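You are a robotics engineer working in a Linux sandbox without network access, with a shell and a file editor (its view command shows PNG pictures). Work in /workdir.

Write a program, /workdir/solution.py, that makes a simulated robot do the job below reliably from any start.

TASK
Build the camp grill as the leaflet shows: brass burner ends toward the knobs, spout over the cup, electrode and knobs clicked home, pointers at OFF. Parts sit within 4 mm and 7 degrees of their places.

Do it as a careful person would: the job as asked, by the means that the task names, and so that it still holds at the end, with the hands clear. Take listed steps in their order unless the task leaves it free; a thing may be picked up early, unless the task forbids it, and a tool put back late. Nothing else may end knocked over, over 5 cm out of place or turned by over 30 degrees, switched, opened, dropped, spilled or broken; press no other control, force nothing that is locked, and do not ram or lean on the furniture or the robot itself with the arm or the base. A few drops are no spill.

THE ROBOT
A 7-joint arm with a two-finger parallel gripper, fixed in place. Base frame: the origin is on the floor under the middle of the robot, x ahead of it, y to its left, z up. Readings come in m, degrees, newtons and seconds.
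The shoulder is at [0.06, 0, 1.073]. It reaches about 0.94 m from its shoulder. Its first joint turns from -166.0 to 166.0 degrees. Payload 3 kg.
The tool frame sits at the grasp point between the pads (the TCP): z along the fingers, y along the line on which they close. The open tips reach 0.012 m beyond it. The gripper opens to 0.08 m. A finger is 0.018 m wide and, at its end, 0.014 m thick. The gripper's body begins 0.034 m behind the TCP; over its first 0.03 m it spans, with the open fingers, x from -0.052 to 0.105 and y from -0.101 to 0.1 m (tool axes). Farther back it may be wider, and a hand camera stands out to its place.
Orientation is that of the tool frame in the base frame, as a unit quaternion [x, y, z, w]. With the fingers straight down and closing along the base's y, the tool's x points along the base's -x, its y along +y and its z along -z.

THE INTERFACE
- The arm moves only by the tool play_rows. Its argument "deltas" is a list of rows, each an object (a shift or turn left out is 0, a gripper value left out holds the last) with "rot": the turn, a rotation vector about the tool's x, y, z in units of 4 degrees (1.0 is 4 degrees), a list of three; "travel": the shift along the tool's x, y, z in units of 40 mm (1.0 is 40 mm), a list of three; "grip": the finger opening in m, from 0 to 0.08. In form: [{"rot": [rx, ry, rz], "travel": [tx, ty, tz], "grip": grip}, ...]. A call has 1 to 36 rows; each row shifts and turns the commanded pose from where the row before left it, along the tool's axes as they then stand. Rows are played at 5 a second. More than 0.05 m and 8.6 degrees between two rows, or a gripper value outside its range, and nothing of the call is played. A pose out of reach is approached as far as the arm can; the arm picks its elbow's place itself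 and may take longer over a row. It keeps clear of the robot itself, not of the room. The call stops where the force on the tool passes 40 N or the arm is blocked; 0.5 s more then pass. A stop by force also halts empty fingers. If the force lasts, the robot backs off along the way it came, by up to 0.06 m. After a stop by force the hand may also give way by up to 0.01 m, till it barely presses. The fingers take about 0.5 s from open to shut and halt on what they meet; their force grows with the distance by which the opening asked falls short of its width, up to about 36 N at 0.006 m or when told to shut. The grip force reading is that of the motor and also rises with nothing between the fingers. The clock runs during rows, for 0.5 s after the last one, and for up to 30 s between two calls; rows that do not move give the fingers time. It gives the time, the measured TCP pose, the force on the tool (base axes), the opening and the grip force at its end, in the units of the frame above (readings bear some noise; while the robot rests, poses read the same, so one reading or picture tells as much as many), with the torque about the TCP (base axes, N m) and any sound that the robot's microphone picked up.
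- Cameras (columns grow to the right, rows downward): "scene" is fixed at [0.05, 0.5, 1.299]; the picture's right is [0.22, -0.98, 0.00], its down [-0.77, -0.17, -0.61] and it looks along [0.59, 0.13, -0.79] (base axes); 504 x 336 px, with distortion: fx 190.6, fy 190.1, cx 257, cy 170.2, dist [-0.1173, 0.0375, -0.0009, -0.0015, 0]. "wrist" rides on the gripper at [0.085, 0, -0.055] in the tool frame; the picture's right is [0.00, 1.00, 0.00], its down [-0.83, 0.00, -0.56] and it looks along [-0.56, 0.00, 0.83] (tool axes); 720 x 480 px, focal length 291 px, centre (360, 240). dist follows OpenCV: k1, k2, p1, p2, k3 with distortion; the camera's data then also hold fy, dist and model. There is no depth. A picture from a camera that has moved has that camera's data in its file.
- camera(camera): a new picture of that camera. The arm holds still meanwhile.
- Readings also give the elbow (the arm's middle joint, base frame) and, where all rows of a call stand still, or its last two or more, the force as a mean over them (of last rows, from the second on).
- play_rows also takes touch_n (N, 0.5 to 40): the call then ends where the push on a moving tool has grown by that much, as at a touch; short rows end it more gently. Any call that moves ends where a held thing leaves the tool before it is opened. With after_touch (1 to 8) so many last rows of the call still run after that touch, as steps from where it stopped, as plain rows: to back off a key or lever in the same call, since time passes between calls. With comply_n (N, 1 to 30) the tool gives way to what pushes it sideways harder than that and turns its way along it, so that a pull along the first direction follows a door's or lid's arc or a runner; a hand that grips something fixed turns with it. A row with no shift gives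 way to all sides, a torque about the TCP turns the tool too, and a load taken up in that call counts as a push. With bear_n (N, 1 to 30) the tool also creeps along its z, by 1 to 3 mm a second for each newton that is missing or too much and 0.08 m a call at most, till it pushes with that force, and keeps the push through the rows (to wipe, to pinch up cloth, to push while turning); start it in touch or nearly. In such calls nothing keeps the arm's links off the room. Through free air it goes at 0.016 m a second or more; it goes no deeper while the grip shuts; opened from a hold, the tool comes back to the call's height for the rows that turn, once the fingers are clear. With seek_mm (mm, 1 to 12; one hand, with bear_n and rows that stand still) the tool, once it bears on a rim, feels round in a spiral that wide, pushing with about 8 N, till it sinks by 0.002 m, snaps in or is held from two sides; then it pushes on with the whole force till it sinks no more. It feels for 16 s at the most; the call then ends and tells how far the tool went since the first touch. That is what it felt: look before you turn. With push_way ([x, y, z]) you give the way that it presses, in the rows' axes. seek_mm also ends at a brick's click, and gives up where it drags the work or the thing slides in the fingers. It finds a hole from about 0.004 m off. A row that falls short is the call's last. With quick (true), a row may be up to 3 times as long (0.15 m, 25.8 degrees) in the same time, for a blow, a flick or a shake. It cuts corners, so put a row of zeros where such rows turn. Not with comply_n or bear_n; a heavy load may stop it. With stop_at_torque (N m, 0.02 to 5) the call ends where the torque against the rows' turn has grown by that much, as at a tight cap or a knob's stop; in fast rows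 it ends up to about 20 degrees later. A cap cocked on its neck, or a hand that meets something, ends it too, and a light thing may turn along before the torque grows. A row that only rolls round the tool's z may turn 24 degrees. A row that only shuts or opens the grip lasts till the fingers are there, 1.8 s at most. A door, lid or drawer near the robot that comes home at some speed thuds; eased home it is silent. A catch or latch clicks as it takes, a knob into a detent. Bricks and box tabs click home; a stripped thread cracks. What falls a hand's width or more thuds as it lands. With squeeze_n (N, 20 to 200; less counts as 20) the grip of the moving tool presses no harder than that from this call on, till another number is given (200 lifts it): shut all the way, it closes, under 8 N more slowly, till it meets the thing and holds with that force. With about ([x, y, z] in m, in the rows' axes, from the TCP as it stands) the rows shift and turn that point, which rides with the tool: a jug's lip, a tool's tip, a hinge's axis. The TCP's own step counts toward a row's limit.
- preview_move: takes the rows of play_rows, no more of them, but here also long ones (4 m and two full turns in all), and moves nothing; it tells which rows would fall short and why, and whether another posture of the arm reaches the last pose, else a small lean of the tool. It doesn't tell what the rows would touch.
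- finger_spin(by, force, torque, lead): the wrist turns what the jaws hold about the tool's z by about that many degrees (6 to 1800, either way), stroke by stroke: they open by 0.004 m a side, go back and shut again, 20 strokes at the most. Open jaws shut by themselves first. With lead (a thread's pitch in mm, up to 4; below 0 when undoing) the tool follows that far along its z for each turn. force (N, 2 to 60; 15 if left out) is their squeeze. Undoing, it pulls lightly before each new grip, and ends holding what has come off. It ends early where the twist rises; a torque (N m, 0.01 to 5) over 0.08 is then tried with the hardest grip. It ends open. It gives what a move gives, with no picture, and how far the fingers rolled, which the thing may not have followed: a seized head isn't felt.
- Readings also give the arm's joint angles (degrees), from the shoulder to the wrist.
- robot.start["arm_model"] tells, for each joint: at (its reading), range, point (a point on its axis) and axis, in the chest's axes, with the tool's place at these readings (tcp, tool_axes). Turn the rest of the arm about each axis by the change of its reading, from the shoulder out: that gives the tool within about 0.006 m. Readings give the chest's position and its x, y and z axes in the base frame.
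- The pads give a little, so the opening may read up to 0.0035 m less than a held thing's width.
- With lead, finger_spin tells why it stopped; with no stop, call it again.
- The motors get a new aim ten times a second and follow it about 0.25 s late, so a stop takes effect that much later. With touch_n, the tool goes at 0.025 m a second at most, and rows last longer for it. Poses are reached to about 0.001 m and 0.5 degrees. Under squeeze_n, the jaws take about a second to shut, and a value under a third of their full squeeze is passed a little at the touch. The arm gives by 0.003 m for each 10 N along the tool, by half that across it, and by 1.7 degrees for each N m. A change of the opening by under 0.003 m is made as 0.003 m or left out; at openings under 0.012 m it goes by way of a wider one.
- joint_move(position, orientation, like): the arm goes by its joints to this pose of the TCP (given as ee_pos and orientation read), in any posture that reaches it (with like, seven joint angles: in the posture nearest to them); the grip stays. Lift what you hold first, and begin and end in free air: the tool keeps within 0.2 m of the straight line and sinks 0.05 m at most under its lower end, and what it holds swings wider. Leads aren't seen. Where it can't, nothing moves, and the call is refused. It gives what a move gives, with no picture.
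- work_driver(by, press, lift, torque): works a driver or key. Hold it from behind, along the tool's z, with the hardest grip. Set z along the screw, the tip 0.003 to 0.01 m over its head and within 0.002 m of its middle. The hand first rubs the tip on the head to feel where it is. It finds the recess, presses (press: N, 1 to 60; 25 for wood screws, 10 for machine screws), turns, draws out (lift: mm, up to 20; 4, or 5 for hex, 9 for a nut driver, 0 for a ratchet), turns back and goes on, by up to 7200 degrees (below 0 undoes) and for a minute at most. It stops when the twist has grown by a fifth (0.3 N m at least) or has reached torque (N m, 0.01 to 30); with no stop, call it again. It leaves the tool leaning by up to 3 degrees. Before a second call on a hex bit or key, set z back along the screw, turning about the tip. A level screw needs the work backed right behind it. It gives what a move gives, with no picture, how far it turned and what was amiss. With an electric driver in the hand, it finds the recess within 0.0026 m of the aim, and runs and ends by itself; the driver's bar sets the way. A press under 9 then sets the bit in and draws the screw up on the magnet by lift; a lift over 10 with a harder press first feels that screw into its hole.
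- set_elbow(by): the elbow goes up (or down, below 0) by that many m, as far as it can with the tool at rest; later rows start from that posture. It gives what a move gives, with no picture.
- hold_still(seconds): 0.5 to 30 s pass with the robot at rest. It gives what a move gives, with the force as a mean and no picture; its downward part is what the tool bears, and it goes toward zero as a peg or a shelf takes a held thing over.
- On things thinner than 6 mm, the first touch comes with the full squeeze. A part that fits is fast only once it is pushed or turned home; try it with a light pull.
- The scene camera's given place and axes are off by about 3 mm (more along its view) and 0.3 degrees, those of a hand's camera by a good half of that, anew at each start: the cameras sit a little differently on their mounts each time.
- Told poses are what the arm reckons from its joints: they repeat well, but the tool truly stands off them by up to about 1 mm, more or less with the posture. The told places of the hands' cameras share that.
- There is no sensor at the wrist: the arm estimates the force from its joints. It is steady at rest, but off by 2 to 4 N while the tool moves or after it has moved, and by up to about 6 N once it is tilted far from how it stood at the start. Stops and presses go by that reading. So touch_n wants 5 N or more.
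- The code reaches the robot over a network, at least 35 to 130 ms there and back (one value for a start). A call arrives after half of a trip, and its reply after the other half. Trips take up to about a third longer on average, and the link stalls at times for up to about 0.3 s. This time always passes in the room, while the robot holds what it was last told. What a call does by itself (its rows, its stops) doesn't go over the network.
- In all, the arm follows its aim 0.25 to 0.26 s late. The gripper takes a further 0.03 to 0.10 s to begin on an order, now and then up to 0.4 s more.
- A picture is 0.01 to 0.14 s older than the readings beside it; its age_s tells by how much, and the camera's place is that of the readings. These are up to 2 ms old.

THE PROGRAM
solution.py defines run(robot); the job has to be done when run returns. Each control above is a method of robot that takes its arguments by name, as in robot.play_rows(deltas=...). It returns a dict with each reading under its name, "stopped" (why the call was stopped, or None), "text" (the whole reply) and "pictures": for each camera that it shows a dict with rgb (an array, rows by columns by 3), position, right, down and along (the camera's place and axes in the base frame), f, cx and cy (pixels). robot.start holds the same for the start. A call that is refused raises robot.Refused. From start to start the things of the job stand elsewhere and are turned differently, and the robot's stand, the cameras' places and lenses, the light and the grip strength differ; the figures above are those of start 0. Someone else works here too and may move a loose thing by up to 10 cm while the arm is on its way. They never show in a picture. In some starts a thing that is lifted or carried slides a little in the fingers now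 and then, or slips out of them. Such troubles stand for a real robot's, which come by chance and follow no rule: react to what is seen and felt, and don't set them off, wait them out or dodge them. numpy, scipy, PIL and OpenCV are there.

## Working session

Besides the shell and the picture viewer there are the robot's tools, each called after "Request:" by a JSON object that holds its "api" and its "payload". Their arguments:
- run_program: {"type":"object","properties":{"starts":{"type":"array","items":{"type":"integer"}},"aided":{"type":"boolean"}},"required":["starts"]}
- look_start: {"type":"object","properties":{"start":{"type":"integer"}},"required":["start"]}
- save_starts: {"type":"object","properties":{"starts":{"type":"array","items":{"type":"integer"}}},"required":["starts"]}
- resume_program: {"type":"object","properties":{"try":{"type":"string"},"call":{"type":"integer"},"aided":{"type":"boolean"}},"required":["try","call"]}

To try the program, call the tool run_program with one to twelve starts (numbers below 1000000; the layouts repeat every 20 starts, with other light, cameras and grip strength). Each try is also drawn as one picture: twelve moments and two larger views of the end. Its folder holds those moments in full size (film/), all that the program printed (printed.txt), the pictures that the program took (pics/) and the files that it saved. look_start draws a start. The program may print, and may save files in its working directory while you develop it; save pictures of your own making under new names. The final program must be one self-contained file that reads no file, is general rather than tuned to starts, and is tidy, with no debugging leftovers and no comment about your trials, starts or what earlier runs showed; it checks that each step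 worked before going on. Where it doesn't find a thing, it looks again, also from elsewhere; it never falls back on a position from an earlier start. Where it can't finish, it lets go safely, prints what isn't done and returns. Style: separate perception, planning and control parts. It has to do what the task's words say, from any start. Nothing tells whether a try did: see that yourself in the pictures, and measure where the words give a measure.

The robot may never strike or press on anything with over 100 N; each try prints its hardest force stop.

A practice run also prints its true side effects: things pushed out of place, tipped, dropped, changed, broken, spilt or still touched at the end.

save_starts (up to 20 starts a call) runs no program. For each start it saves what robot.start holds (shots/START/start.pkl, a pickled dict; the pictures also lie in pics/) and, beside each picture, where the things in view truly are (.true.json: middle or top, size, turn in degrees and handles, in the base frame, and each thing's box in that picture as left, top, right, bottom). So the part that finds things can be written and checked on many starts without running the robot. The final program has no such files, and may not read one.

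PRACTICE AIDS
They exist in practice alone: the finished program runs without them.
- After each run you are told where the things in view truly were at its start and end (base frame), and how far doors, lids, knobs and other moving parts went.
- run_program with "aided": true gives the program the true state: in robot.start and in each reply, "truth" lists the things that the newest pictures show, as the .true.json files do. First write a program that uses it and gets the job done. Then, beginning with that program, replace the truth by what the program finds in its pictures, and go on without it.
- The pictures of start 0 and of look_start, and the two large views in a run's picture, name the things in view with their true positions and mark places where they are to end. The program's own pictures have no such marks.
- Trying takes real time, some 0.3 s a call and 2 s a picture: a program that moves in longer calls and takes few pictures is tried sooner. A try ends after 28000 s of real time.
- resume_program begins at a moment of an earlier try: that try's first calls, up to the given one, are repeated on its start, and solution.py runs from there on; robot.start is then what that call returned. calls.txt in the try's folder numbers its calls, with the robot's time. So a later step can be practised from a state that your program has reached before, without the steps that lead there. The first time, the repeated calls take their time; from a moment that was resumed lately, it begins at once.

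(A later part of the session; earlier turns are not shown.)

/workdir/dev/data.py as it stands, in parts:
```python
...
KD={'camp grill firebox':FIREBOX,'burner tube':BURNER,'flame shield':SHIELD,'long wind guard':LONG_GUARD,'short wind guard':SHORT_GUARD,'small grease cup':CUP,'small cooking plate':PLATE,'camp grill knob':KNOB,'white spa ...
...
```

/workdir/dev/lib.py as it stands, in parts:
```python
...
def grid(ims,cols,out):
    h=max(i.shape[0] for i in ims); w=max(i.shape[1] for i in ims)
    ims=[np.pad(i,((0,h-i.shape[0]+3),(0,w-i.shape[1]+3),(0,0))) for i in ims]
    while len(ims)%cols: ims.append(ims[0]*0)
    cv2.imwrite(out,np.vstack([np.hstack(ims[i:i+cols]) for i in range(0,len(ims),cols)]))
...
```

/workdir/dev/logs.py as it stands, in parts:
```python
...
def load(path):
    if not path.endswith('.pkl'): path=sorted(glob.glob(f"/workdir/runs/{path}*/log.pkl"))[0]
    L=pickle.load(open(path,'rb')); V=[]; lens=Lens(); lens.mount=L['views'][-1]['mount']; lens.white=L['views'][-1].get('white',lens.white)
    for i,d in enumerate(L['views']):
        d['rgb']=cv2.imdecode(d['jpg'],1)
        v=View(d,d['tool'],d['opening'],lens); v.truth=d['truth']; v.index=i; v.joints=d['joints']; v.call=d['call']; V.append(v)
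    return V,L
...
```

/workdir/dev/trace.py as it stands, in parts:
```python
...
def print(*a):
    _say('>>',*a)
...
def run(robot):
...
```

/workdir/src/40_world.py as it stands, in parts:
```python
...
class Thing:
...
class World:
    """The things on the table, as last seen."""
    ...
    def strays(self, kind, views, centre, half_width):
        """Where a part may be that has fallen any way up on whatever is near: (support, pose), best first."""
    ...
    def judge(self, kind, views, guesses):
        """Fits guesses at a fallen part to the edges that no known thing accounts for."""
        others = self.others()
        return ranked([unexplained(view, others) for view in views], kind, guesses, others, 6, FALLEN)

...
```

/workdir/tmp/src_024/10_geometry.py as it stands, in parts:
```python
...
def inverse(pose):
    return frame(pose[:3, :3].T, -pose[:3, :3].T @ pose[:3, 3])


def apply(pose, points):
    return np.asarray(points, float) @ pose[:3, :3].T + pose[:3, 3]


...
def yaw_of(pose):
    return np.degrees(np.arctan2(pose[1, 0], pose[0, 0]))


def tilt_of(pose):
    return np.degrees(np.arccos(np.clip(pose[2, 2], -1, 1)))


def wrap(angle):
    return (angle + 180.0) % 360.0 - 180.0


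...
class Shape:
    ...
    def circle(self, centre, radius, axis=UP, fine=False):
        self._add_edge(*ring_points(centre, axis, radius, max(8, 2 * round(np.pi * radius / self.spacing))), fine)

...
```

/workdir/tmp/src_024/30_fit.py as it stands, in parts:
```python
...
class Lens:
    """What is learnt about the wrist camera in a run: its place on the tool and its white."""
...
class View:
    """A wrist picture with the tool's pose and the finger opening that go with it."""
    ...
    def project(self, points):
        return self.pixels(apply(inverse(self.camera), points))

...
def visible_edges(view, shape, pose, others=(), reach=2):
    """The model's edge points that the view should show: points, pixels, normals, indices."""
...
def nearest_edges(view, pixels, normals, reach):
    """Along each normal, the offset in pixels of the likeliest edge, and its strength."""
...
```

```bash
cd /workdir/dev && cat logs.py base.py drops.py mv.py ov.py build.py tr.sh; sed -n 1,60p data.py
```

```text
from lib import *
def load(path):
    if not path.endswith('.pkl'): path=sorted(glob.glob(f"/workdir/runs/{path}*/log.pkl"))[0]
    L=pickle.load(open(path,'rb')); V=[]; lens=Lens(); lens.mount=L['views'][-1]['mount']; lens.white=L['views'][-1].get('white',lens.white)
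    for i,d in enumerate(L['views']):
        d['rgb']=cv2.imdecode(d['jpg'],1)
        v=View(d,d['tool'],d['opening'],lens); v.truth=d['truth']; v.index=i; v.joints=d['joints']; v.call=d['call']; V.append(v)
    return V,L
def show(V,cols=3,sc=.9,out='/workdir/tmp/a.png',crop=None):
    ims=[]
    for v in V:
        im=np.clip(v.rgb*v.gain,0,255)[...,::-1]
        im=(255*(im/255.)**.8).astype(np.uint8)[::-1,::-1]
        if crop: im=im[crop[1]:crop[3],crop[0]:crop[2]]
        im=cv2.resize(im,None,fx=sc,fy=sc,interpolation=cv2.INTER_CUBIC if sc>1 else cv2.INTER_AREA).copy()
        cv2.putText(im,str(v.index),(5,20),0,.6,(0,255,255),2); ims.append(im)
    grid(ims,cols,out)
if __name__=='__main__':
    V,L=load(sys.argv[1]); idx=[]
    for a in sys.argv[5:]: idx+= list(range(int(a.split(':')[0]),int(a.split(':')[1]))) if ':' in a else [int(a)]
    show([V[i] for i in idx if i<len(V)],int(sys.argv[2]),float(sys.argv[3]),crop=None if sys.argv[4]=='-' else list(map(int,sys.argv[4].split(','))))
import numpy as np, cv2, pickle, json, time
from scipy.spatial.transform import Rotation as Rot
CAM_P=np.array([0.085,0,-0.055])
CAM_R=np.array([[0,1,0],[-0.827,0,-0.5623],[-0.5623,0,0.827]]).T
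def unit(v):
    v=np.asarray(v,float); return v/np.linalg.norm(v)
def rz(d): return Rot.from_euler('z',d,degrees=True).as_matrix()
def ry(d): return Rot.from_euler('y',d,degrees=True).as_matrix()
def rx(d): return Rot.from_euler('x',d,degrees=True).as_matrix()
DOWN=np.diag([-1.,1,-1])
def down(yaw,pitch=0): return rz(yaw)@DOWN@ry(pitch)
class Arm:
    def __init__(s,robot):
        s.r=robot; s.take(robot.start); s.n=0
    def take(s,rep):
        s.rep=rep
        s.p=np.array(rep['ee_pos']); s.R=Rot.from_quat(rep['orientation']).as_matrix()
        return rep
    def rows(s,way,step=0.04,turn=7.5,grip=None):
        p,R=s.p,s.R; out=[]
        for q,Q in way:
            q=np.asarray(q,float)
            rv=Rot.from_matrix(R.T@Q).as_rotvec()
            n=int(max(1,np.ceil(np.linalg.norm(q-p)/step),np.ceil(np.degrees(np.linalg.norm(rv))/turn)))
            d=(q-p)/n; dR=Rot.from_rotvec(rv/n).as_matrix()
            for i in range(n):
                row={'rot':list(np.degrees(rv)/n/4),'travel':list(R.T@d/0.04)}
                if grip is not None: row['grip']=grip
                out.append(row); R=R@dR
            p,R=q,Q
        return out
    def go(s,way,step=0.04,turn=7.5,grip=None,**kw):
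        rows=s.rows(way,step,turn,grip)
        for i in range(0,len(rows),36):
            rep=s.take(s.r.play_rows(deltas=rows[i:i+36],**kw))
            if rep['stopped']: print('STOP',rep['stopped']); break
        q,Q=way[-1]
        print('go err',np.round((s.p-q)*1e3,1),np.round(np.degrees(Rot.from_matrix(s.R@Q.T).as_rotvec()),2),'q',rep['joint angles'],'F',rep['contact_force'],'w',rep['gripper_width'],'t',rep['time'])
        return rep
    def to(s,p,R=None,**kw): return s.go([(p,s.R if R is None else R)],**kw)
    def pic(s,cam='wrist'):
        return s.r.camera(camera=cam)
def view(target,dist,yaw,elev):
    """tool pose so that camera looks at target, heading yaw, elev degrees below the horizontal"""
    R=down(yaw,-(55.79-elev))
    al=R@CAM_R[:,2]
    c=np.asarray(target)-dist*al
    return c-R@CAM_P,R
class Rig(Arm):
    """keeps an unwrapped yaw and logs pictures"""
    def __init__(s,robot):
        super().__init__(robot); s.log=[]
        s.sync()
    def sync(s):
        j=s.rep['joint angles']; g=j[0]+j[2]-j[6]
        y=np.degrees(np.arctan2(-s.R[0,1],s.R[1,1]))
        s.yaw=y+360*round((g-y)/360); s.pitch=0
        Q=down(s.yaw).T@s.R; s.pitch=np.degrees(np.arctan2(Q[0,2],Q[2,2]))
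    def fly(s,p,yaw,pitch=0,zs=None,**kw):
        p=np.asarray(p,float); way=[]
        a=s.p.copy(); b=p.copy()
        if zs is not None:
            a[2]=max(a[2],zs); b[2]=max(b[2],zs); way.append((a,s.R))
        n=int(abs(yaw-s.yaw)//45)+1
        for i in range(1,n+1):
            t=i/n; way.append((a+(b-a)*t,down(s.yaw+(yaw-s.yaw)*t,s.pitch+(pitch-s.pitch)*t)))
        if zs is not None: way.append((p,down(yaw,pitch)))
        rep=s.go(way,**kw); s.yaw=yaw; s.pitch=pitch
        return rep
    def snap(s,tag='',cam='wrist'):
        s.take(s.r.hold_still(seconds=0.5))
        rep=s.pic(cam); d=dict(rep['pictures'][cam]); d.update(tag=tag,p=s.p,R=s.R,truth=rep.get('truth'),w=s.rep['gripper_width'],q=s.rep['joint angles'])
        s.log.append(d); return d
    def look(s,target,dist,yaw,elev,tag='',zs=None,zmin=0.845):
        while True:
            p,R=view(target,dist,yaw,elev)
            c=p+R@CAM_P
            if min(p[2]-0.015,c[2]-0.03)>zmin: break
            dist+=0.005
        s.fly(p,yaw,-(55.79-elev),zs=zs); return s.snap(tag)
    def save(s): pickle.dump(s.log,open('log.pkl','wb'))
def find(truth,name): return [t for t in truth if t['name']==name]
# drops.py RUN... : where each dropped part came to rest (truth), in the firebox's frame, and how it went on
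from data import *
import re
for run in sys.argv[1:]:
    f=sorted(glob.glob(f'/workdir/runs/{run}*/trace.txt'))[0]; T=open(f).read().split('\n')
    L=pickle.load(open(f.replace('trace.txt','log.pkl'),'rb')); print('==',run)
    for n,l in enumerate(T):
        m=re.match(r'\[(\d+)\|v(\d+)\] (DROP (.*?) (\d\.\d\d) (.*)|RECOVER a part slipped.*)',l)
        if not m: continue
        v=int(m.group(2)); name=L['views'][v]['load'][0] if 'load' in L['views'][v] else '?'
        fb=[p for k,p,s in L['views'][v]['world'] if k=='firebox'][0]
        before=[t for w in L['views'][:v+1] for t in w['truth'] or []]
        known=[np.array(p)[:3,3] for k,p,s in L['views'][v]['world'] if k==name]
        kind=[k for k in KD.values() if k.name==name][0]; mids=[apply(p,kind.shape.middle) for k,p,s in L['views'][v]['world'] if k==name]
        res=None
        for w in L['views'][v+2:v+30]:
            c=[t for t in w['truth'] or [] if KD.get(t['name']) is kind and all(np.linalg.norm(np.array(t['centre'])*1e3-q)>8 for q in mids)]
            if c: res=c[0]; break
        ev=[]
        for k in T[n+2:]:
            if 'DROP' in k or len(ev)>4: break
            if '>> ' in k: ev.append(k.split('>> ')[1].replace(name,'').replace('the ','').strip()[:22])
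        print(m.group(1),'v%d'%v,name,m.group(5),res and (apply(inverse(fb),np.array(res['centre'])*1e3).round().astype(int).tolist(),'tilt',res['tilt']),ev)
# mv.py cols scale RUN:idx[:x0,y0,x1,y1] ... : overlays from several runs
from data import *
KN={k.name:k for k in KD.values()}; ims=[]; sc=float(sys.argv[2]); cache={}
def one(run,i):
    if run not in cache: cache.clear(); cache[run]=pickle.load(open(sorted(glob.glob(f"/workdir/runs/{run}*/log.pkl"))[0],'rb'))
    L=cache[run]; d=dict(L['views'][i]); lens=Lens(); lens.mount=L['views'][-1]['mount']; lens.white=L['views'][-1]['white']
    d['rgb']=cv2.imdecode(d['jpg'],1); return View(d,d['tool'],d['opening'],lens),d
for a in sys.argv[3:]:
    p=a.split(':'); v,d=one(p[0],int(p[1])); crop=list(map(int,p[2].split(','))) if len(p)>2 else None
    s=sc*(720/(crop[2]-crop[0]) if crop else 1)
    im=np.clip(v.rgb*v.gain,0,255)[...,::-1]
    im=cv2.resize((255*(im/255.)**.75).astype(np.uint8),None,fx=s,fy=s,interpolation=cv2.INTER_CUBIC)
    items=[(KN[n].shape,p) for n,p,_ in d.get('world',[])]
    if 'load' in d: items.append((KN[d['load'][0]].shape,v.tool@d['load'][1]))
    for k,(shape,pose) in enumerate(items):
        pts,pix,n,_=visible_edges(v,shape,pose,items[:k]+items[k+1:])
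        if not len(pts): continue
        off,st=nearest_edges(v,pix,n,2.5)
        for q,o,t in zip(pix,off,st): cv2.circle(im,tuple(np.round(((q+.5)*s-.5)*16).astype(int)),11,(0,255,0) if abs(o)<1 and t>3 else (0,0,255),-1,cv2.LINE_AA,4)
    im=im[::-1,::-1]
    if crop: im=im[int(crop[1]*s):int(crop[3]*s),int(crop[0]*s):int(crop[2]*s)]
    im=im.copy(); cv2.putText(im,p[0][-7:]+' '+p[1],(5,20),0,.6,(0,255,255),2); ims.append(im)
grid(ims,int(sys.argv[1]),'/workdir/tmp/a.png')
from data import *
# ov.py run cols scale crop idx... : overlay of world model
V,L=load(sys.argv[1]); KN={k.name:k for k in KD.values()}; ims=[]
sc=float(sys.argv[3]); crop=None if sys.argv[4]=='-' else list(map(int,sys.argv[4].split(',')))
for i in map(int,sys.argv[5:]):
    v=V[i]; d=L['views'][i]; W=[(KN[n].shape,p) for n,p,_ in L['views'][min(i+0,len(V)-1)].get('world',[])]
    im=np.clip(v.rgb*v.gain,0,255)[...,::-1]
    im=cv2.resize((255*(im/255.)**.75).astype(np.uint8),None,fx=sc,fy=sc,interpolation=cv2.INTER_CUBIC)
    items=list(W)
    if 'load' in d: items.append((KN[d['load'][0]].shape,v.tool@d['load'][1]))
    for k,(shape,pose) in enumerate(items):
        pts,pix,n,_=visible_edges(v,shape,pose,items[:k]+items[k+1:])
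        if not len(pts): continue
        off,st=nearest_edges(v,pix,n,2.5)
        for p,o,s in zip(pix,off,st): cv2.circle(im,tuple(np.round(((p+.5)*sc-.5)*16).astype(int)),14,(0,255,0) if abs(o)<1 and s>3 else (0,0,255),-1,cv2.LINE_AA,4)
    im=im[::-1,::-1]
    if crop: im=im[int(crop[1]*sc):int(crop[3]*sc),int(crop[0]*sc):int(crop[2]*sc)]
    im=im.copy(); cv2.putText(im,str(i),(5,20),0,.6,(0,255,255),2); ims.append(im)
grid(ims,int(sys.argv[2]),'/workdir/tmp/a.png')
import glob,sys
# build.py [extra files...]  -> solution.py
parts=[open(f).read().rstrip('\n') for f in sorted(glob.glob('/workdir/src/*.py'))]+[open(f).read().rstrip('\n') for f in sys.argv[1:]]
open('/workdir/solution.py','w').write('\n\n\n'.join(parts)+'\n')
#!/bin/bash
# tr.sh RUN FROM TO : condensed trace
awk -F'[][|]' -v a=$2 -v b=$3 '$2>=a && $2<=b' /workdir/runs/$1*/trace.txt | grep -v "${4:-refit\|\] q \|sink [0-9]\|hold 0.[789]}" | sed 's/stopped in row.*/STOP/; s/array//g; s/  */ /g' | cut -c1-${W:-210} | awk '{k=substr($0,index($0," "))} k!=p{print} {p=k}'
from logs import *; import tools
KD={'camp grill firebox':FIREBOX,'burner tube':BURNER,'flame shield':SHIELD,'long wind guard':LONG_GUARD,'short wind guard':SHORT_GUARD,'small grease cup':CUP,'small cooking plate':PLATE,'camp grill knob':KNOB,'white spark electrode':ELECTRODE,'camp grill leaflet':LEAFLET,'burner tray':BURNER_TRAY,'camp grill plate tray':PLATE_TRAY}
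SH={n:k.shape for n,k in KD.items()}
def tpose(t):
    n=t['name']; c=np.array(t['centre'])*1e3; z=t['foot_top_z'][0]*1e3
    p=planar(c[0],c[1],z,t['yaw'])
    if 'firebox' in n: return p@shift(-27,17.7,0)
    if 'cooking' in n: return p@shift(0,8,0)
    if 'electrode' in n and t['tilt']>45: return planar(c[0],c[1],z+6.5,t['yaw'])@turn(x=90)@shift(z=-22)
    return p
def truth_of(V):
    T={}
    for v in V:
        for t in v.truth: T[(t['name'],tuple(np.round(t['centre'],2)))]=t
    return [(t['name'],tpose(t)) for t in T.values()]
def surveys(cal=True):
    C=pickle.load(open('/workdir/tmp/cal.pkl','rb'))
    for d,(m,p) in C.items():
        V,L=load('/workdir/'+d+'/log.pkl')
        g=grid_of(np.arange(-200,950,15),np.arange(-200,950,15),[740]); r=np.hypot(g[:,0]-60,g[:,1]); az=np.degrees(np.arctan2(g[:,1],g[:,0]-60))
        V[0].lens.white=table_white(V[:6],g[(r>400)&(r<750)&(az>5)&(az<85)])
        if cal: V[0].lens.mount=m
        yield d[5:],V,truth_of(V)
def layout(s):
    T={}
    for k in (s,s+20,s+40):
        for f in glob.glob(f'/workdir/shots/{k}/pics/*.true.json'):
            J=json.load(open(f)); J=J if isinstance(J,list) else J.get('things',J)
            for t in J: T[(t['name'],tuple(np.round(t['centre'],2)))]=t
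    W=World(); W.things=[Thing(KD[t['name']],tpose(t)) for t in T.values() if t['name'] in KD]
    for k in (PLATE_TRAY,BURNER_TRAY):
        if W.one(k) and W.one(k).pose[:2,1]@W.one(k).pose[:2,3]<0: W.one(k).pose=W.one(k).pose@turn(z=180)
    return W
def layout_full(s):
    W=layout(s)
    def away(p): return p if p[:2,1]@p[:2,3]>0 else p@turn(z=180)
    if not W.one(PLATE_TRAY): W.things.append(Thing(PLATE_TRAY,away(W.one(LONG_GUARD).pose)@shift(0,-142,-4)))
    if not W.one(BURNER_TRAY):
        g=max((away(g.pose) for g in W.all(SHORT_GUARD)),key=lambda p:p[:2,1]@p[:2,3]); W.things.append(Thing(BURNER_TRAY,g@shift(20,-142,-4)))
    return W
```

```bash
cd /workdir/dev && cat lib.py | head -20; mkdir -p ../tmp/cases; cat > mkcases.py <<'EOF'
# mkcases.py RUNPREFIX : one small file for each drop of a collection run
from data import *
for f in sorted(glob.glob(f'/workdir/runs/{sys.argv[1]}*/log.pkl')):
    L=pickle.load(open(f,'rb')); run=f.split('/')[-2]
    for k,n in enumerate(L['notes']):
        n=dict(n); n['views']=L['views'][n['first']:n['first']+n['far']+n['close']]; n['mount']=L['views'][-1]['mount']; n['white']=L['views'][-1]['white']
        n['arm']=(L['start']['arm_model'],L['start']['chest position']); n['name']=f"{run[:3]}_{run[9:]}_{k}"
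        pickle.dump(n,open(f"/workdir/tmp/cases/{n['name']}.pkl",'wb'))
        fb=[p for kk,p,s in n['world'] if kk=='firebox'][0]; t=n['truth']
        print(n['name'],n['kind'][:9],'h%.0f'%(n['at'][2]-740),t and (apply(inverse(fb),np.array(t['centre'])*1e3).round().astype(int).tolist(),t['tilt'],'d%.0f'%np.linalg.norm(np.array(t['centre'][:2])*1e3-n['point'][:2])),n['far'],n['close'])
EOF
python3 mkcases.py 027; python3 - <<'EOF'
import pickle
n=pickle.load(open('/workdir/tmp/cases/027_1_0.pkl','rb')); print(n['truth'])
EOF
```

```text
import glob,pickle,json,sys,time
def _load(g,upto='99'):
    for f in sorted(glob.glob('/workdir/src/*.py')):
        if f.split('/')[-1][:2]<=upto: exec(compile(open(f).read(),f,'exec'),g)
_load(globals())
def grid(ims,cols,out):
    h=max(i.shape[0] for i in ims); w=max(i.shape[1] for i in ims)
    ims=[np.pad(i,((0,h-i.shape[0]+3),(0,w-i.shape[1]+3),(0,0))) for i in ims]
    while len(ims)%cols: ims.append(ims[0]*0)
    cv2.imwrite(out,np.vstack([np.hstack(ims[i:i+cols]) for i in range(0,len(ims),cols)]))
np.set_printoptions(precision=2,suppress=True,linewidth=170)
027_0_0 burner h94 ([24, 151, 8], 0, 'd12') 3 2
027_0_1 burner h94 ([87, 243, 18], 4, 'd2') 3 2
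027_0_2 flame shi h94 ([29, 208, 32], 159, 'd35') 3 2
027_0_3 grease cu h74 ([60, -163, 18], 0, 'd1') 3 2
027_0_4 knob h86 ([168, -79, 74], 0, 'd1') 3 2
027_0_5 knob h41 ([268, 494, -726], 0, 'd812') 3 0
027_1_0 electrode h69 ([-210, -106, 11], 90, 'd13') 3 2
027_1_1 burner h95 ([39, -41, 57], 17, 'd8') 3 2
027_1_2 burner h102 ([51, -64, 72], 22, 'd10') 3 2
027_1_3 flame shi h107 ([119, 25, 84], 1, 'd2') 3 2
027_1_4 flame shi h108 ([267, 4, 47], 17, 'd6') 3 2
027_1_5 grease cu h86 ([-142, -138, 26], 18, 'd11') 3 2
027_1_6 knob h105 ([-84, -52, 45], 88, 'd12') 3 2
027_1_7 knob h104 ([-139, -71, 17], 94, 'd17') 3 2
027_12_0 electrode h95 ([-161, -84, 22], 0, 'd0') 3 2
027_12_1 burner h92 ([75, 17, 66], 22, 'd22') 3 2
027_12_2 burner h122 ([1, 45, 41], 36, 'd1') 3 2
027_12_3 flame shi h122 ([145, -31, 79], 11, 'd11') 3 2
027_12_4 flame shi h122 ([259, 7, 48], 162, 'd31') 3 2
027_12_5 grease cu h87 ([-147, -142, 26], 17, 'd12') 3 2
027_12_6 knob h117 ([-195, -111, 20], 90, 'd26') 3 2
027_12_7 knob h117 ([-275, -101, 21], 90, 'd66') 3 2
027_15_0 flame shi h94 ([170, -135, 22], 157, 'd39') 3 2
027_15_1 flame shi h94 ([98, -67, 83], 6, 'd4') 3 2
027_15_2 grease cu h43 ([-206, -163, 28], 24, 'd10') 3 2
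027_15_3 knob h110 ([-346, -86, 18], 131, 'd28') 3 2
027_15_4 knob h110 ([79, 57, 37], 88, 'd110') 3 2
027_17_0 electrode h94 ([-182, -100, 26], 0, 'd1') 3 2
027_17_1 burner h94 ([316, -91, 17], 3, 'd1') 3 2
027_17_2 burner h94 ([258, -121, 20], 5, 'd3') 3 2
027_17_3 flame shi h94 ([13, 40, 61], 17, 'd7') 3 2
027_17_4 flame shi h113 ([18, -9, 57], 153, 'd52') 3 2
027_17_5 grease cu h87 ([-202, -149, 22], 0, 'd0') 3 2
027_17_6 knob h121 ([-256, -460, -725], 0, 'd387') 3 0
027_17_7 knob h121 ([-257, -125, 18], 131, 'd46') 3 2
027_6_0 electrode h94 ([131, 30, 67], 90, 'd25') 3 2
027_6_1 burner h95 ([-261, 67, 12], 0, 'd8') 3 2
027_6_2 burner h94 ([-242, 119, 18], 5, 'd13') 3 2
027_6_3 flame shi h98 ([-1, -45, 61], 0, 'd25') 3 2
027_6_4 flame shi h94 ([-168, -20, 62], 25, 'd7') 3 2
027_6_5 grease cu h94 ([215, 56, 52], 60, 'd36') 3 2
027_6_6 knob h95 ([385, 97, 19], 125, 'd24') 3 2
027_6_7 knob h100 ([181, 57, 80], 30, 'd7') 3 2
027_7_0 electrode h110 ([94, -78, 94], 0, 'd6') 3 2
027_7_1 burner h94 ([259, -6, 43], 20, 'd88') 3 2
027_7_2 burner h99 ([265, -43, 49], 97, 'd42') 3 2
027_7_3 flame shi h98 ([335, -34, 13], 156, 'd42') 3 2
027_7_4 grease cu h86 ([-194, -149, 27], 11, 'd3') 3 2
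027_7_5 knob h93 ([-337, -146, 18], 0, 'd26') 3 2
027_8_0 electrode h86 ([60, -109, 22], 0, 'd1') 3 2
027_8_1 burner h95 ([57, 270, 17], 3, 'd4') 3 2
027_8_2 burner h95 ([12, 144, 8], 0, 'd42') 3 2
027_8_3 flame shi h94 ([9, 156, 61], 18, 'd17') 3 2
027_8_4 grease cu h86 ([30, -140, 63], 0, 'd1') 3 2
027_8_5 knob h92 ([144, -346, 21], 87, 'd33') 3 2
027_8_6 knob h45 ([158, -396, 18], 131, 'd34') 3 2
{'name': 'white spark electrode', 'centre': [0.218, 0.48, 0.751], 'size': [0.013, 0.013, 0.044], 'yaw': 174.0, 'tilt': 90, 'foot_top_z': [0.742, 0.759]}
```

```bash
cd /workdir/dev && cat > bench.py <<'EOF'
# bench.py [pattern...] : finding of fallen parts on the saved cases
from data import *
import multiprocessing as mp, os
KN={k.name:k for k in KD.values()}
def case(name):
    n=pickle.load(open(f'/workdir/tmp/cases/{name}.pkl','rb')); lens=Lens(); lens.mount=n['mount']; lens.white=n['white']; V=[]
    for i,d in enumerate(n['views']):
        d['rgb']=cv2.imdecode(d['jpg'],1); v=View(d,d['tool'],d['opening'],lens); v.index=i; V.append(v)
    W=World(); W.things=[Thing(KN[k],p,s) for k,p,s in n['world']]
    return n,W,KN[n['kind']],V[:n['far']],V[n['far']:]
def names(pats):
    out=[]
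    for f in sorted(glob.glob('/workdir/tmp/cases/*.pkl')):
        nm=os.path.basename(f)[:-4]; n=pickle.load(open(f,'rb'))
        if n['close'] and (not pats or any(p==nm or (not p[0].isdigit() and p in n['kind']) for p in pats)): out.append((n['kind'],nm))
    return [nm for _,nm in sorted(out)]
def one(name):
    n,W,kind,far,close=case(name); t=n['truth']; c=np.array(t['centre'])*1e3; t0=time.process_time()
    found=W.strays(kind,far,n['point'],200); mid=lambda p:apply(p,kind.shape.middle)
    near=[k for k,(q,p) in enumerate(found) if np.linalg.norm(mid(p)-c)<12]; false=[q for k,(q,p) in enumerate(found) if k not in near]
    s=f"{name:9s} {kind.name[:5]} T{t['tilt']:<4d} false {false[0] if false else 0:.2f} "
    if near:
        q,p=found[near[0]]; s+=f"rank{near[0]} {q:.2f} d{np.linalg.norm(mid(p)-c):.1f} t{tilt_of(p):.0f}"
        r=W.judge(kind,[*close,*far],[p]) if not hasattr(W,'make_out') else W.make_out(kind,[*close,*far],p)
        if r:
            q,p=r[0]; d=np.linalg.norm(mid(p)-c); s+=f" | {q:.2f} d{d:.1f} t{tilt_of(p):.0f} y{wrap(yaw_of(p)-t['yaw']):.0f}"+(' BAD' if d>3 or abs(tilt_of(p)-t['tilt'])>6 else '')
            pickle.dump(p,open(f'/workdir/tmp/poses/{name}.pkl','wb'))
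        else: s+=' LOST'
    else: s+='MISSED'
    return s+f' {time.process_time()-t0:.0f}s'
if __name__=='__main__':
    os.makedirs('/workdir/tmp/poses',exist_ok=True); cv2.setNumThreads(1)
    with mp.Pool(2) as P:
        for s in P.imap(one,names(sys.argv[1:])): print(s,flush=True)
EOF
export OMP_NUM_THREADS=1 OPENBLAS_NUM_THREADS=1; time python3 bench.py
```

```text
027_0_0   burne T0    false 0.32 rank0 0.68 d11.4 t71 | 0.46 d11.2 t67 y0 BAD 14s
027_0_1   burne T4    false 0.28 rank0 0.81 d0.9 t95 | 0.82 d0.8 t93 y0 BAD 12s
027_12_1  burne T22   false 0.19 rank0 0.57 d0.2 t107 | 0.61 d0.3 t106 y0 BAD 13s
027_12_2  burne T36   false 0.56 rank0 0.68 d10.7 t92 | 0.55 d10.3 t90 y-1 BAD 14s
027_17_1  burne T3    false 0.23 rank0 0.78 d1.8 t94 | 0.69 d1.4 t96 y-0 BAD 12s
027_17_2  burne T5    false 0.33 rank0 0.61 d2.2 t16 | 0.81 d0.8 t4 y-0 11s
027_1_1   burne T17   false 0.28 rank0 0.68 d5.8 t137 | 0.58 d6.2 t138 y1 BAD 12s
027_1_2   burne T22   false 0.77 rank1 0.34 d7.8 t121 | 0.30 d3.2 t112 y0 BAD 12s
027_6_1   burne T0    false 0.38 rank0 0.72 d0.9 t1 | 0.82 d0.9 t0 y0 12s
027_6_2   burne T5    false 0.42 rank0 0.78 d0.2 t6 | 0.83 d0.2 t5 y-0 11s
027_7_1   burne T20   false 0.24 rank0 0.73 d11.1 t115 | 0.56 d11.3 t109 y1 BAD 13s
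027_7_2   burne T97   false 0.60 rank2 0.33 d2.2 t104 | 0.41 d2.2 t105 y-0 BAD 13s
027_8_1   burne T3    false 0.57 rank0 0.79 d2.1 t100 | 0.81 d1.5 t100 y1 BAD 11s
027_8_2   burne T0    false 0.36 rank0 0.68 d2.5 t9 | 0.72 d1.5 t4 y-0 14s
027_12_0  elect T0    false 0.64 rank0 0.89 d1.1 t2 | 0.87 d1.2 t0 y-77 6s
027_17_0  elect T0    false 0.36 rank0 0.88 d0.6 t0 | 0.86 d0.8 t0 y-13 7s
027_1_0   elect T90   false 0.53 rank0 0.83 d0.2 t92 | 0.79 d0.2 t92 y-0 6s
027_6_0   elect T90   false 0.46 rank0 0.81 d0.5 t88 | 0.78 d0.5 t88 y180 6s
027_7_0   elect T0    false 0.40 rank0 0.53 d3.3 t169 | 0.63 d2.7 t175 y-47 BAD 6s
027_8_0   elect T0    false 0.41 rank0 0.85 d0.2 t1 | 0.84 d0.4 t1 y148 7s
027_0_2   flame T159  false 0.37 rank0 0.49 d6.4 t16 | 0.43 d7.7 t14 y-0 BAD 11s
027_12_3  flame T11   false 0.29 rank0 0.88 d0.6 t11 | 0.86 d0.5 t11 y-180 9s
027_12_4  flame T162  false 0.49 MISSED 11s
027_15_0  flame T157  false 0.27 rank0 0.51 d5.4 t12 | 0.52 d5.3 t13 y180 BAD 11s
027_15_1  flame T6    false 0.45 MISSED 9s
027_17_3  flame T17   false 0.23 rank0 0.65 d6.0 t17 | 0.64 d5.7 t17 y-0 BAD 15s
027_17_4  flame T153  false 0.37 MISSED 10s
027_1_3   flame T1    false 0.38 rank0 0.82 d0.6 t1 | 0.81 d0.5 t1 y-0 12s
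027_1_4   flame T17   false 0.26 MISSED 10s
027_6_3   flame T0    false 0.18 rank0 0.88 d1.1 t0 | 0.85 d1.1 t0 y180 12s
027_6_4   flame T25   false 0.19 rank0 0.81 d0.9 t25 | 0.78 d0.8 t25 y-180 9s
027_7_3   flame T156  false 0.30 MISSED 8s
027_8_3   flame T18   false 0.18 rank0 0.80 d0.8 t18 | 0.76 d0.8 t18 y180 10s
027_0_3   greas T0    false 0.38 rank0 0.82 d0.9 t0 | 0.84 d0.8 t1 y-180 9s
027_12_5  greas T17   false 0.55 rank0 0.82 d1.2 t95 | 0.80 d1.6 t97 y0 BAD 8s
027_15_2  greas T24   false 0.86 rank6 0.61 d3.7 t8 | 0.82 d0.2 t24 y-0 8s
027_17_5  greas T0    false 0.74 rank1 0.74 d11.9 t91 | 0.68 d12.1 t91 y0 BAD 8s
027_1_5   greas T18   false 0.56 rank0 0.78 d0.9 t15 | 0.86 d0.6 t18 y-0 9s
027_6_5   greas T60   false 0.57 MISSED 8s
027_7_4   greas T11   false 0.74 rank0 0.91 d0.3 t11 | 0.87 d0.1 t11 y180 8s
027_8_4   greas T0    false 0.46 rank0 0.88 d0.3 t0 | 0.83 d0.4 t0 y180 9s
027_0_4   knob T0    false 0.29 rank0 0.56 d1.5 t1 | 0.48 d1.3 t1 y-3 13s
027_12_6  knob T90   false 0.29 MISSED 11s
027_12_7  knob T90   false 0.26 MISSED 11s
027_15_3  knob T131  false 0.19 rank0 0.70 d1.5 t132 | 0.67 d1.4 t132 y-2 12s
027_15_4  knob T88   false 0.34 rank0 0.52 d5.4 t131 | 0.43 d5.2 t130 y-169 BAD 13s
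027_17_7  knob T131  false 0.28 rank0 0.64 d1.0 t131 | 0.62 d0.9 t131 y4 12s
027_1_6   knob T88   false 0.24 rank0 0.35 d5.9 t127 | 0.34 d6.3 t123 y-2 BAD 13s
027_1_7   knob T94   false 0.30 rank0 0.44 d9.5 t138 | 0.40 d9.8 t140 y-99 BAD 12s
027_6_6   knob T125  false 0.30 rank0 0.76 d0.8 t125 | 0.73 d0.9 t125 y0 12s
027_6_7   knob T30   false 0.38 rank0 0.41 d4.8 t174 | 0.39 d4.9 t174 y-65 BAD 13s
027_7_5   knob T0    false 0.76 rank1 0.71 d8.9 t177 | 0.68 d9.2 t177 y-142 BAD 12s
027_8_5   knob T87   false 0.29 MISSED 10s
027_8_6   knob T131  false 0.23 rank0 0.61 d1.3 t132 | 0.60 d1.3 t132 y-180 11s
real	4m58.479s
user	9m23.015s
sys	0m10.010s
```

```bash
cd /workdir/dev && cat > cv.py <<'EOF'
# cv.py cols size half[mm] CASE[:view,view][@]... : crops round the true place; @ draws the saved pose
from bench import *
def crop(v,c,half,size,items=()):
    q=v.project(c[None])[0]; r=half*v.focal/apply(inverse(v.camera),c)[2]; s=size/(2*r)
    im=(255*(np.clip(v.rgb*v.gain,0,255)[...,::-1]/255.)**.7).astype(np.uint8)
    M=np.array([[-s,0,size/2+s*q[0]],[0,-s,size/2+s*q[1]]]); im=cv2.warpAffine(im,M,(size,size),flags=cv2.INTER_CUBIC)
    for shape,pose,others in items:
        pts,pix,n,_=visible_edges(v,shape,pose,others,2.5)
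        if len(pts):
            off,st=nearest_edges(v,pix,n,2.5)
            for p,o,t in zip(pix,off,st): cv2.circle(im,tuple(np.round((M@[*p,1])*16).astype(int)),16,(0,255,0) if abs(o)<1 and t>3 else (0,0,255),-1,cv2.LINE_AA,4)
    return im
if __name__=='__main__':
    ims=[]
    for a in sys.argv[4:]:
        draw=a.endswith('@'); a=a.rstrip('@').split(':'); n,W,kind,far,close=case(a[0]); V=far+close
        items=[(kind.shape,pickle.load(open(f'/workdir/tmp/poses/{a[0]}.pkl','rb')),W.others())] if draw else []
        for k in (map(int,a[1].split(',')) if len(a)>1 else (3,4)):
            im=crop(V[k],np.array(n['truth']['centre'])*1e3,float(sys.argv[3]),int(sys.argv[2]),items); cv2.putText(im,f"{a[0][4:]} {k} T{n['truth']['tilt']}",(4,14),0,.45,(0,255,255),1); ims.append(im)
    grid(ims,int(sys.argv[1]),'/workdir/tmp/a.png')
EOF
python3 cv.py 6 260 36 027_12_6 027_12_7 027_15_3 027_15_4 027_1_6 027_1_7 027_6_6 027_6_7 027_7_5 027_8_5 027_8_6 027_0_4
```

```text
(no output)
```

View /workdir/tmp/a.png

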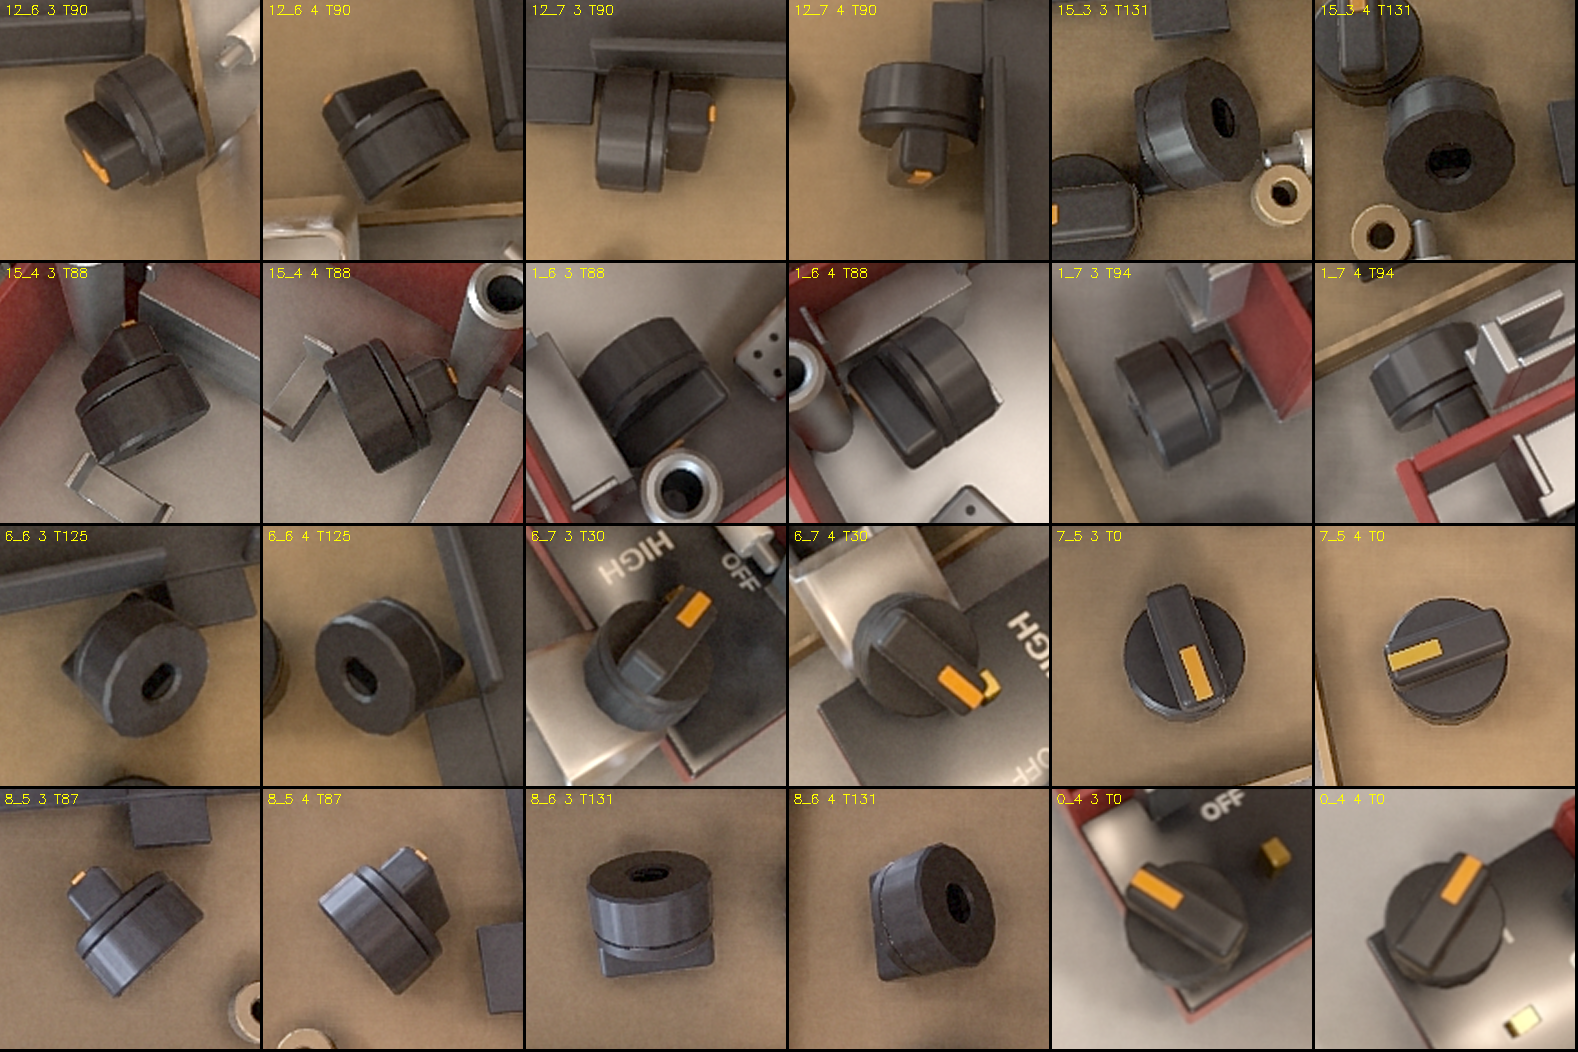

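```bash
cd /workdir/dev && python3 cv.py 4 390 130 027_0_2 027_12_4 027_15_0 027_17_4 027_7_3 027_1_4
```

```text
(no output)
```

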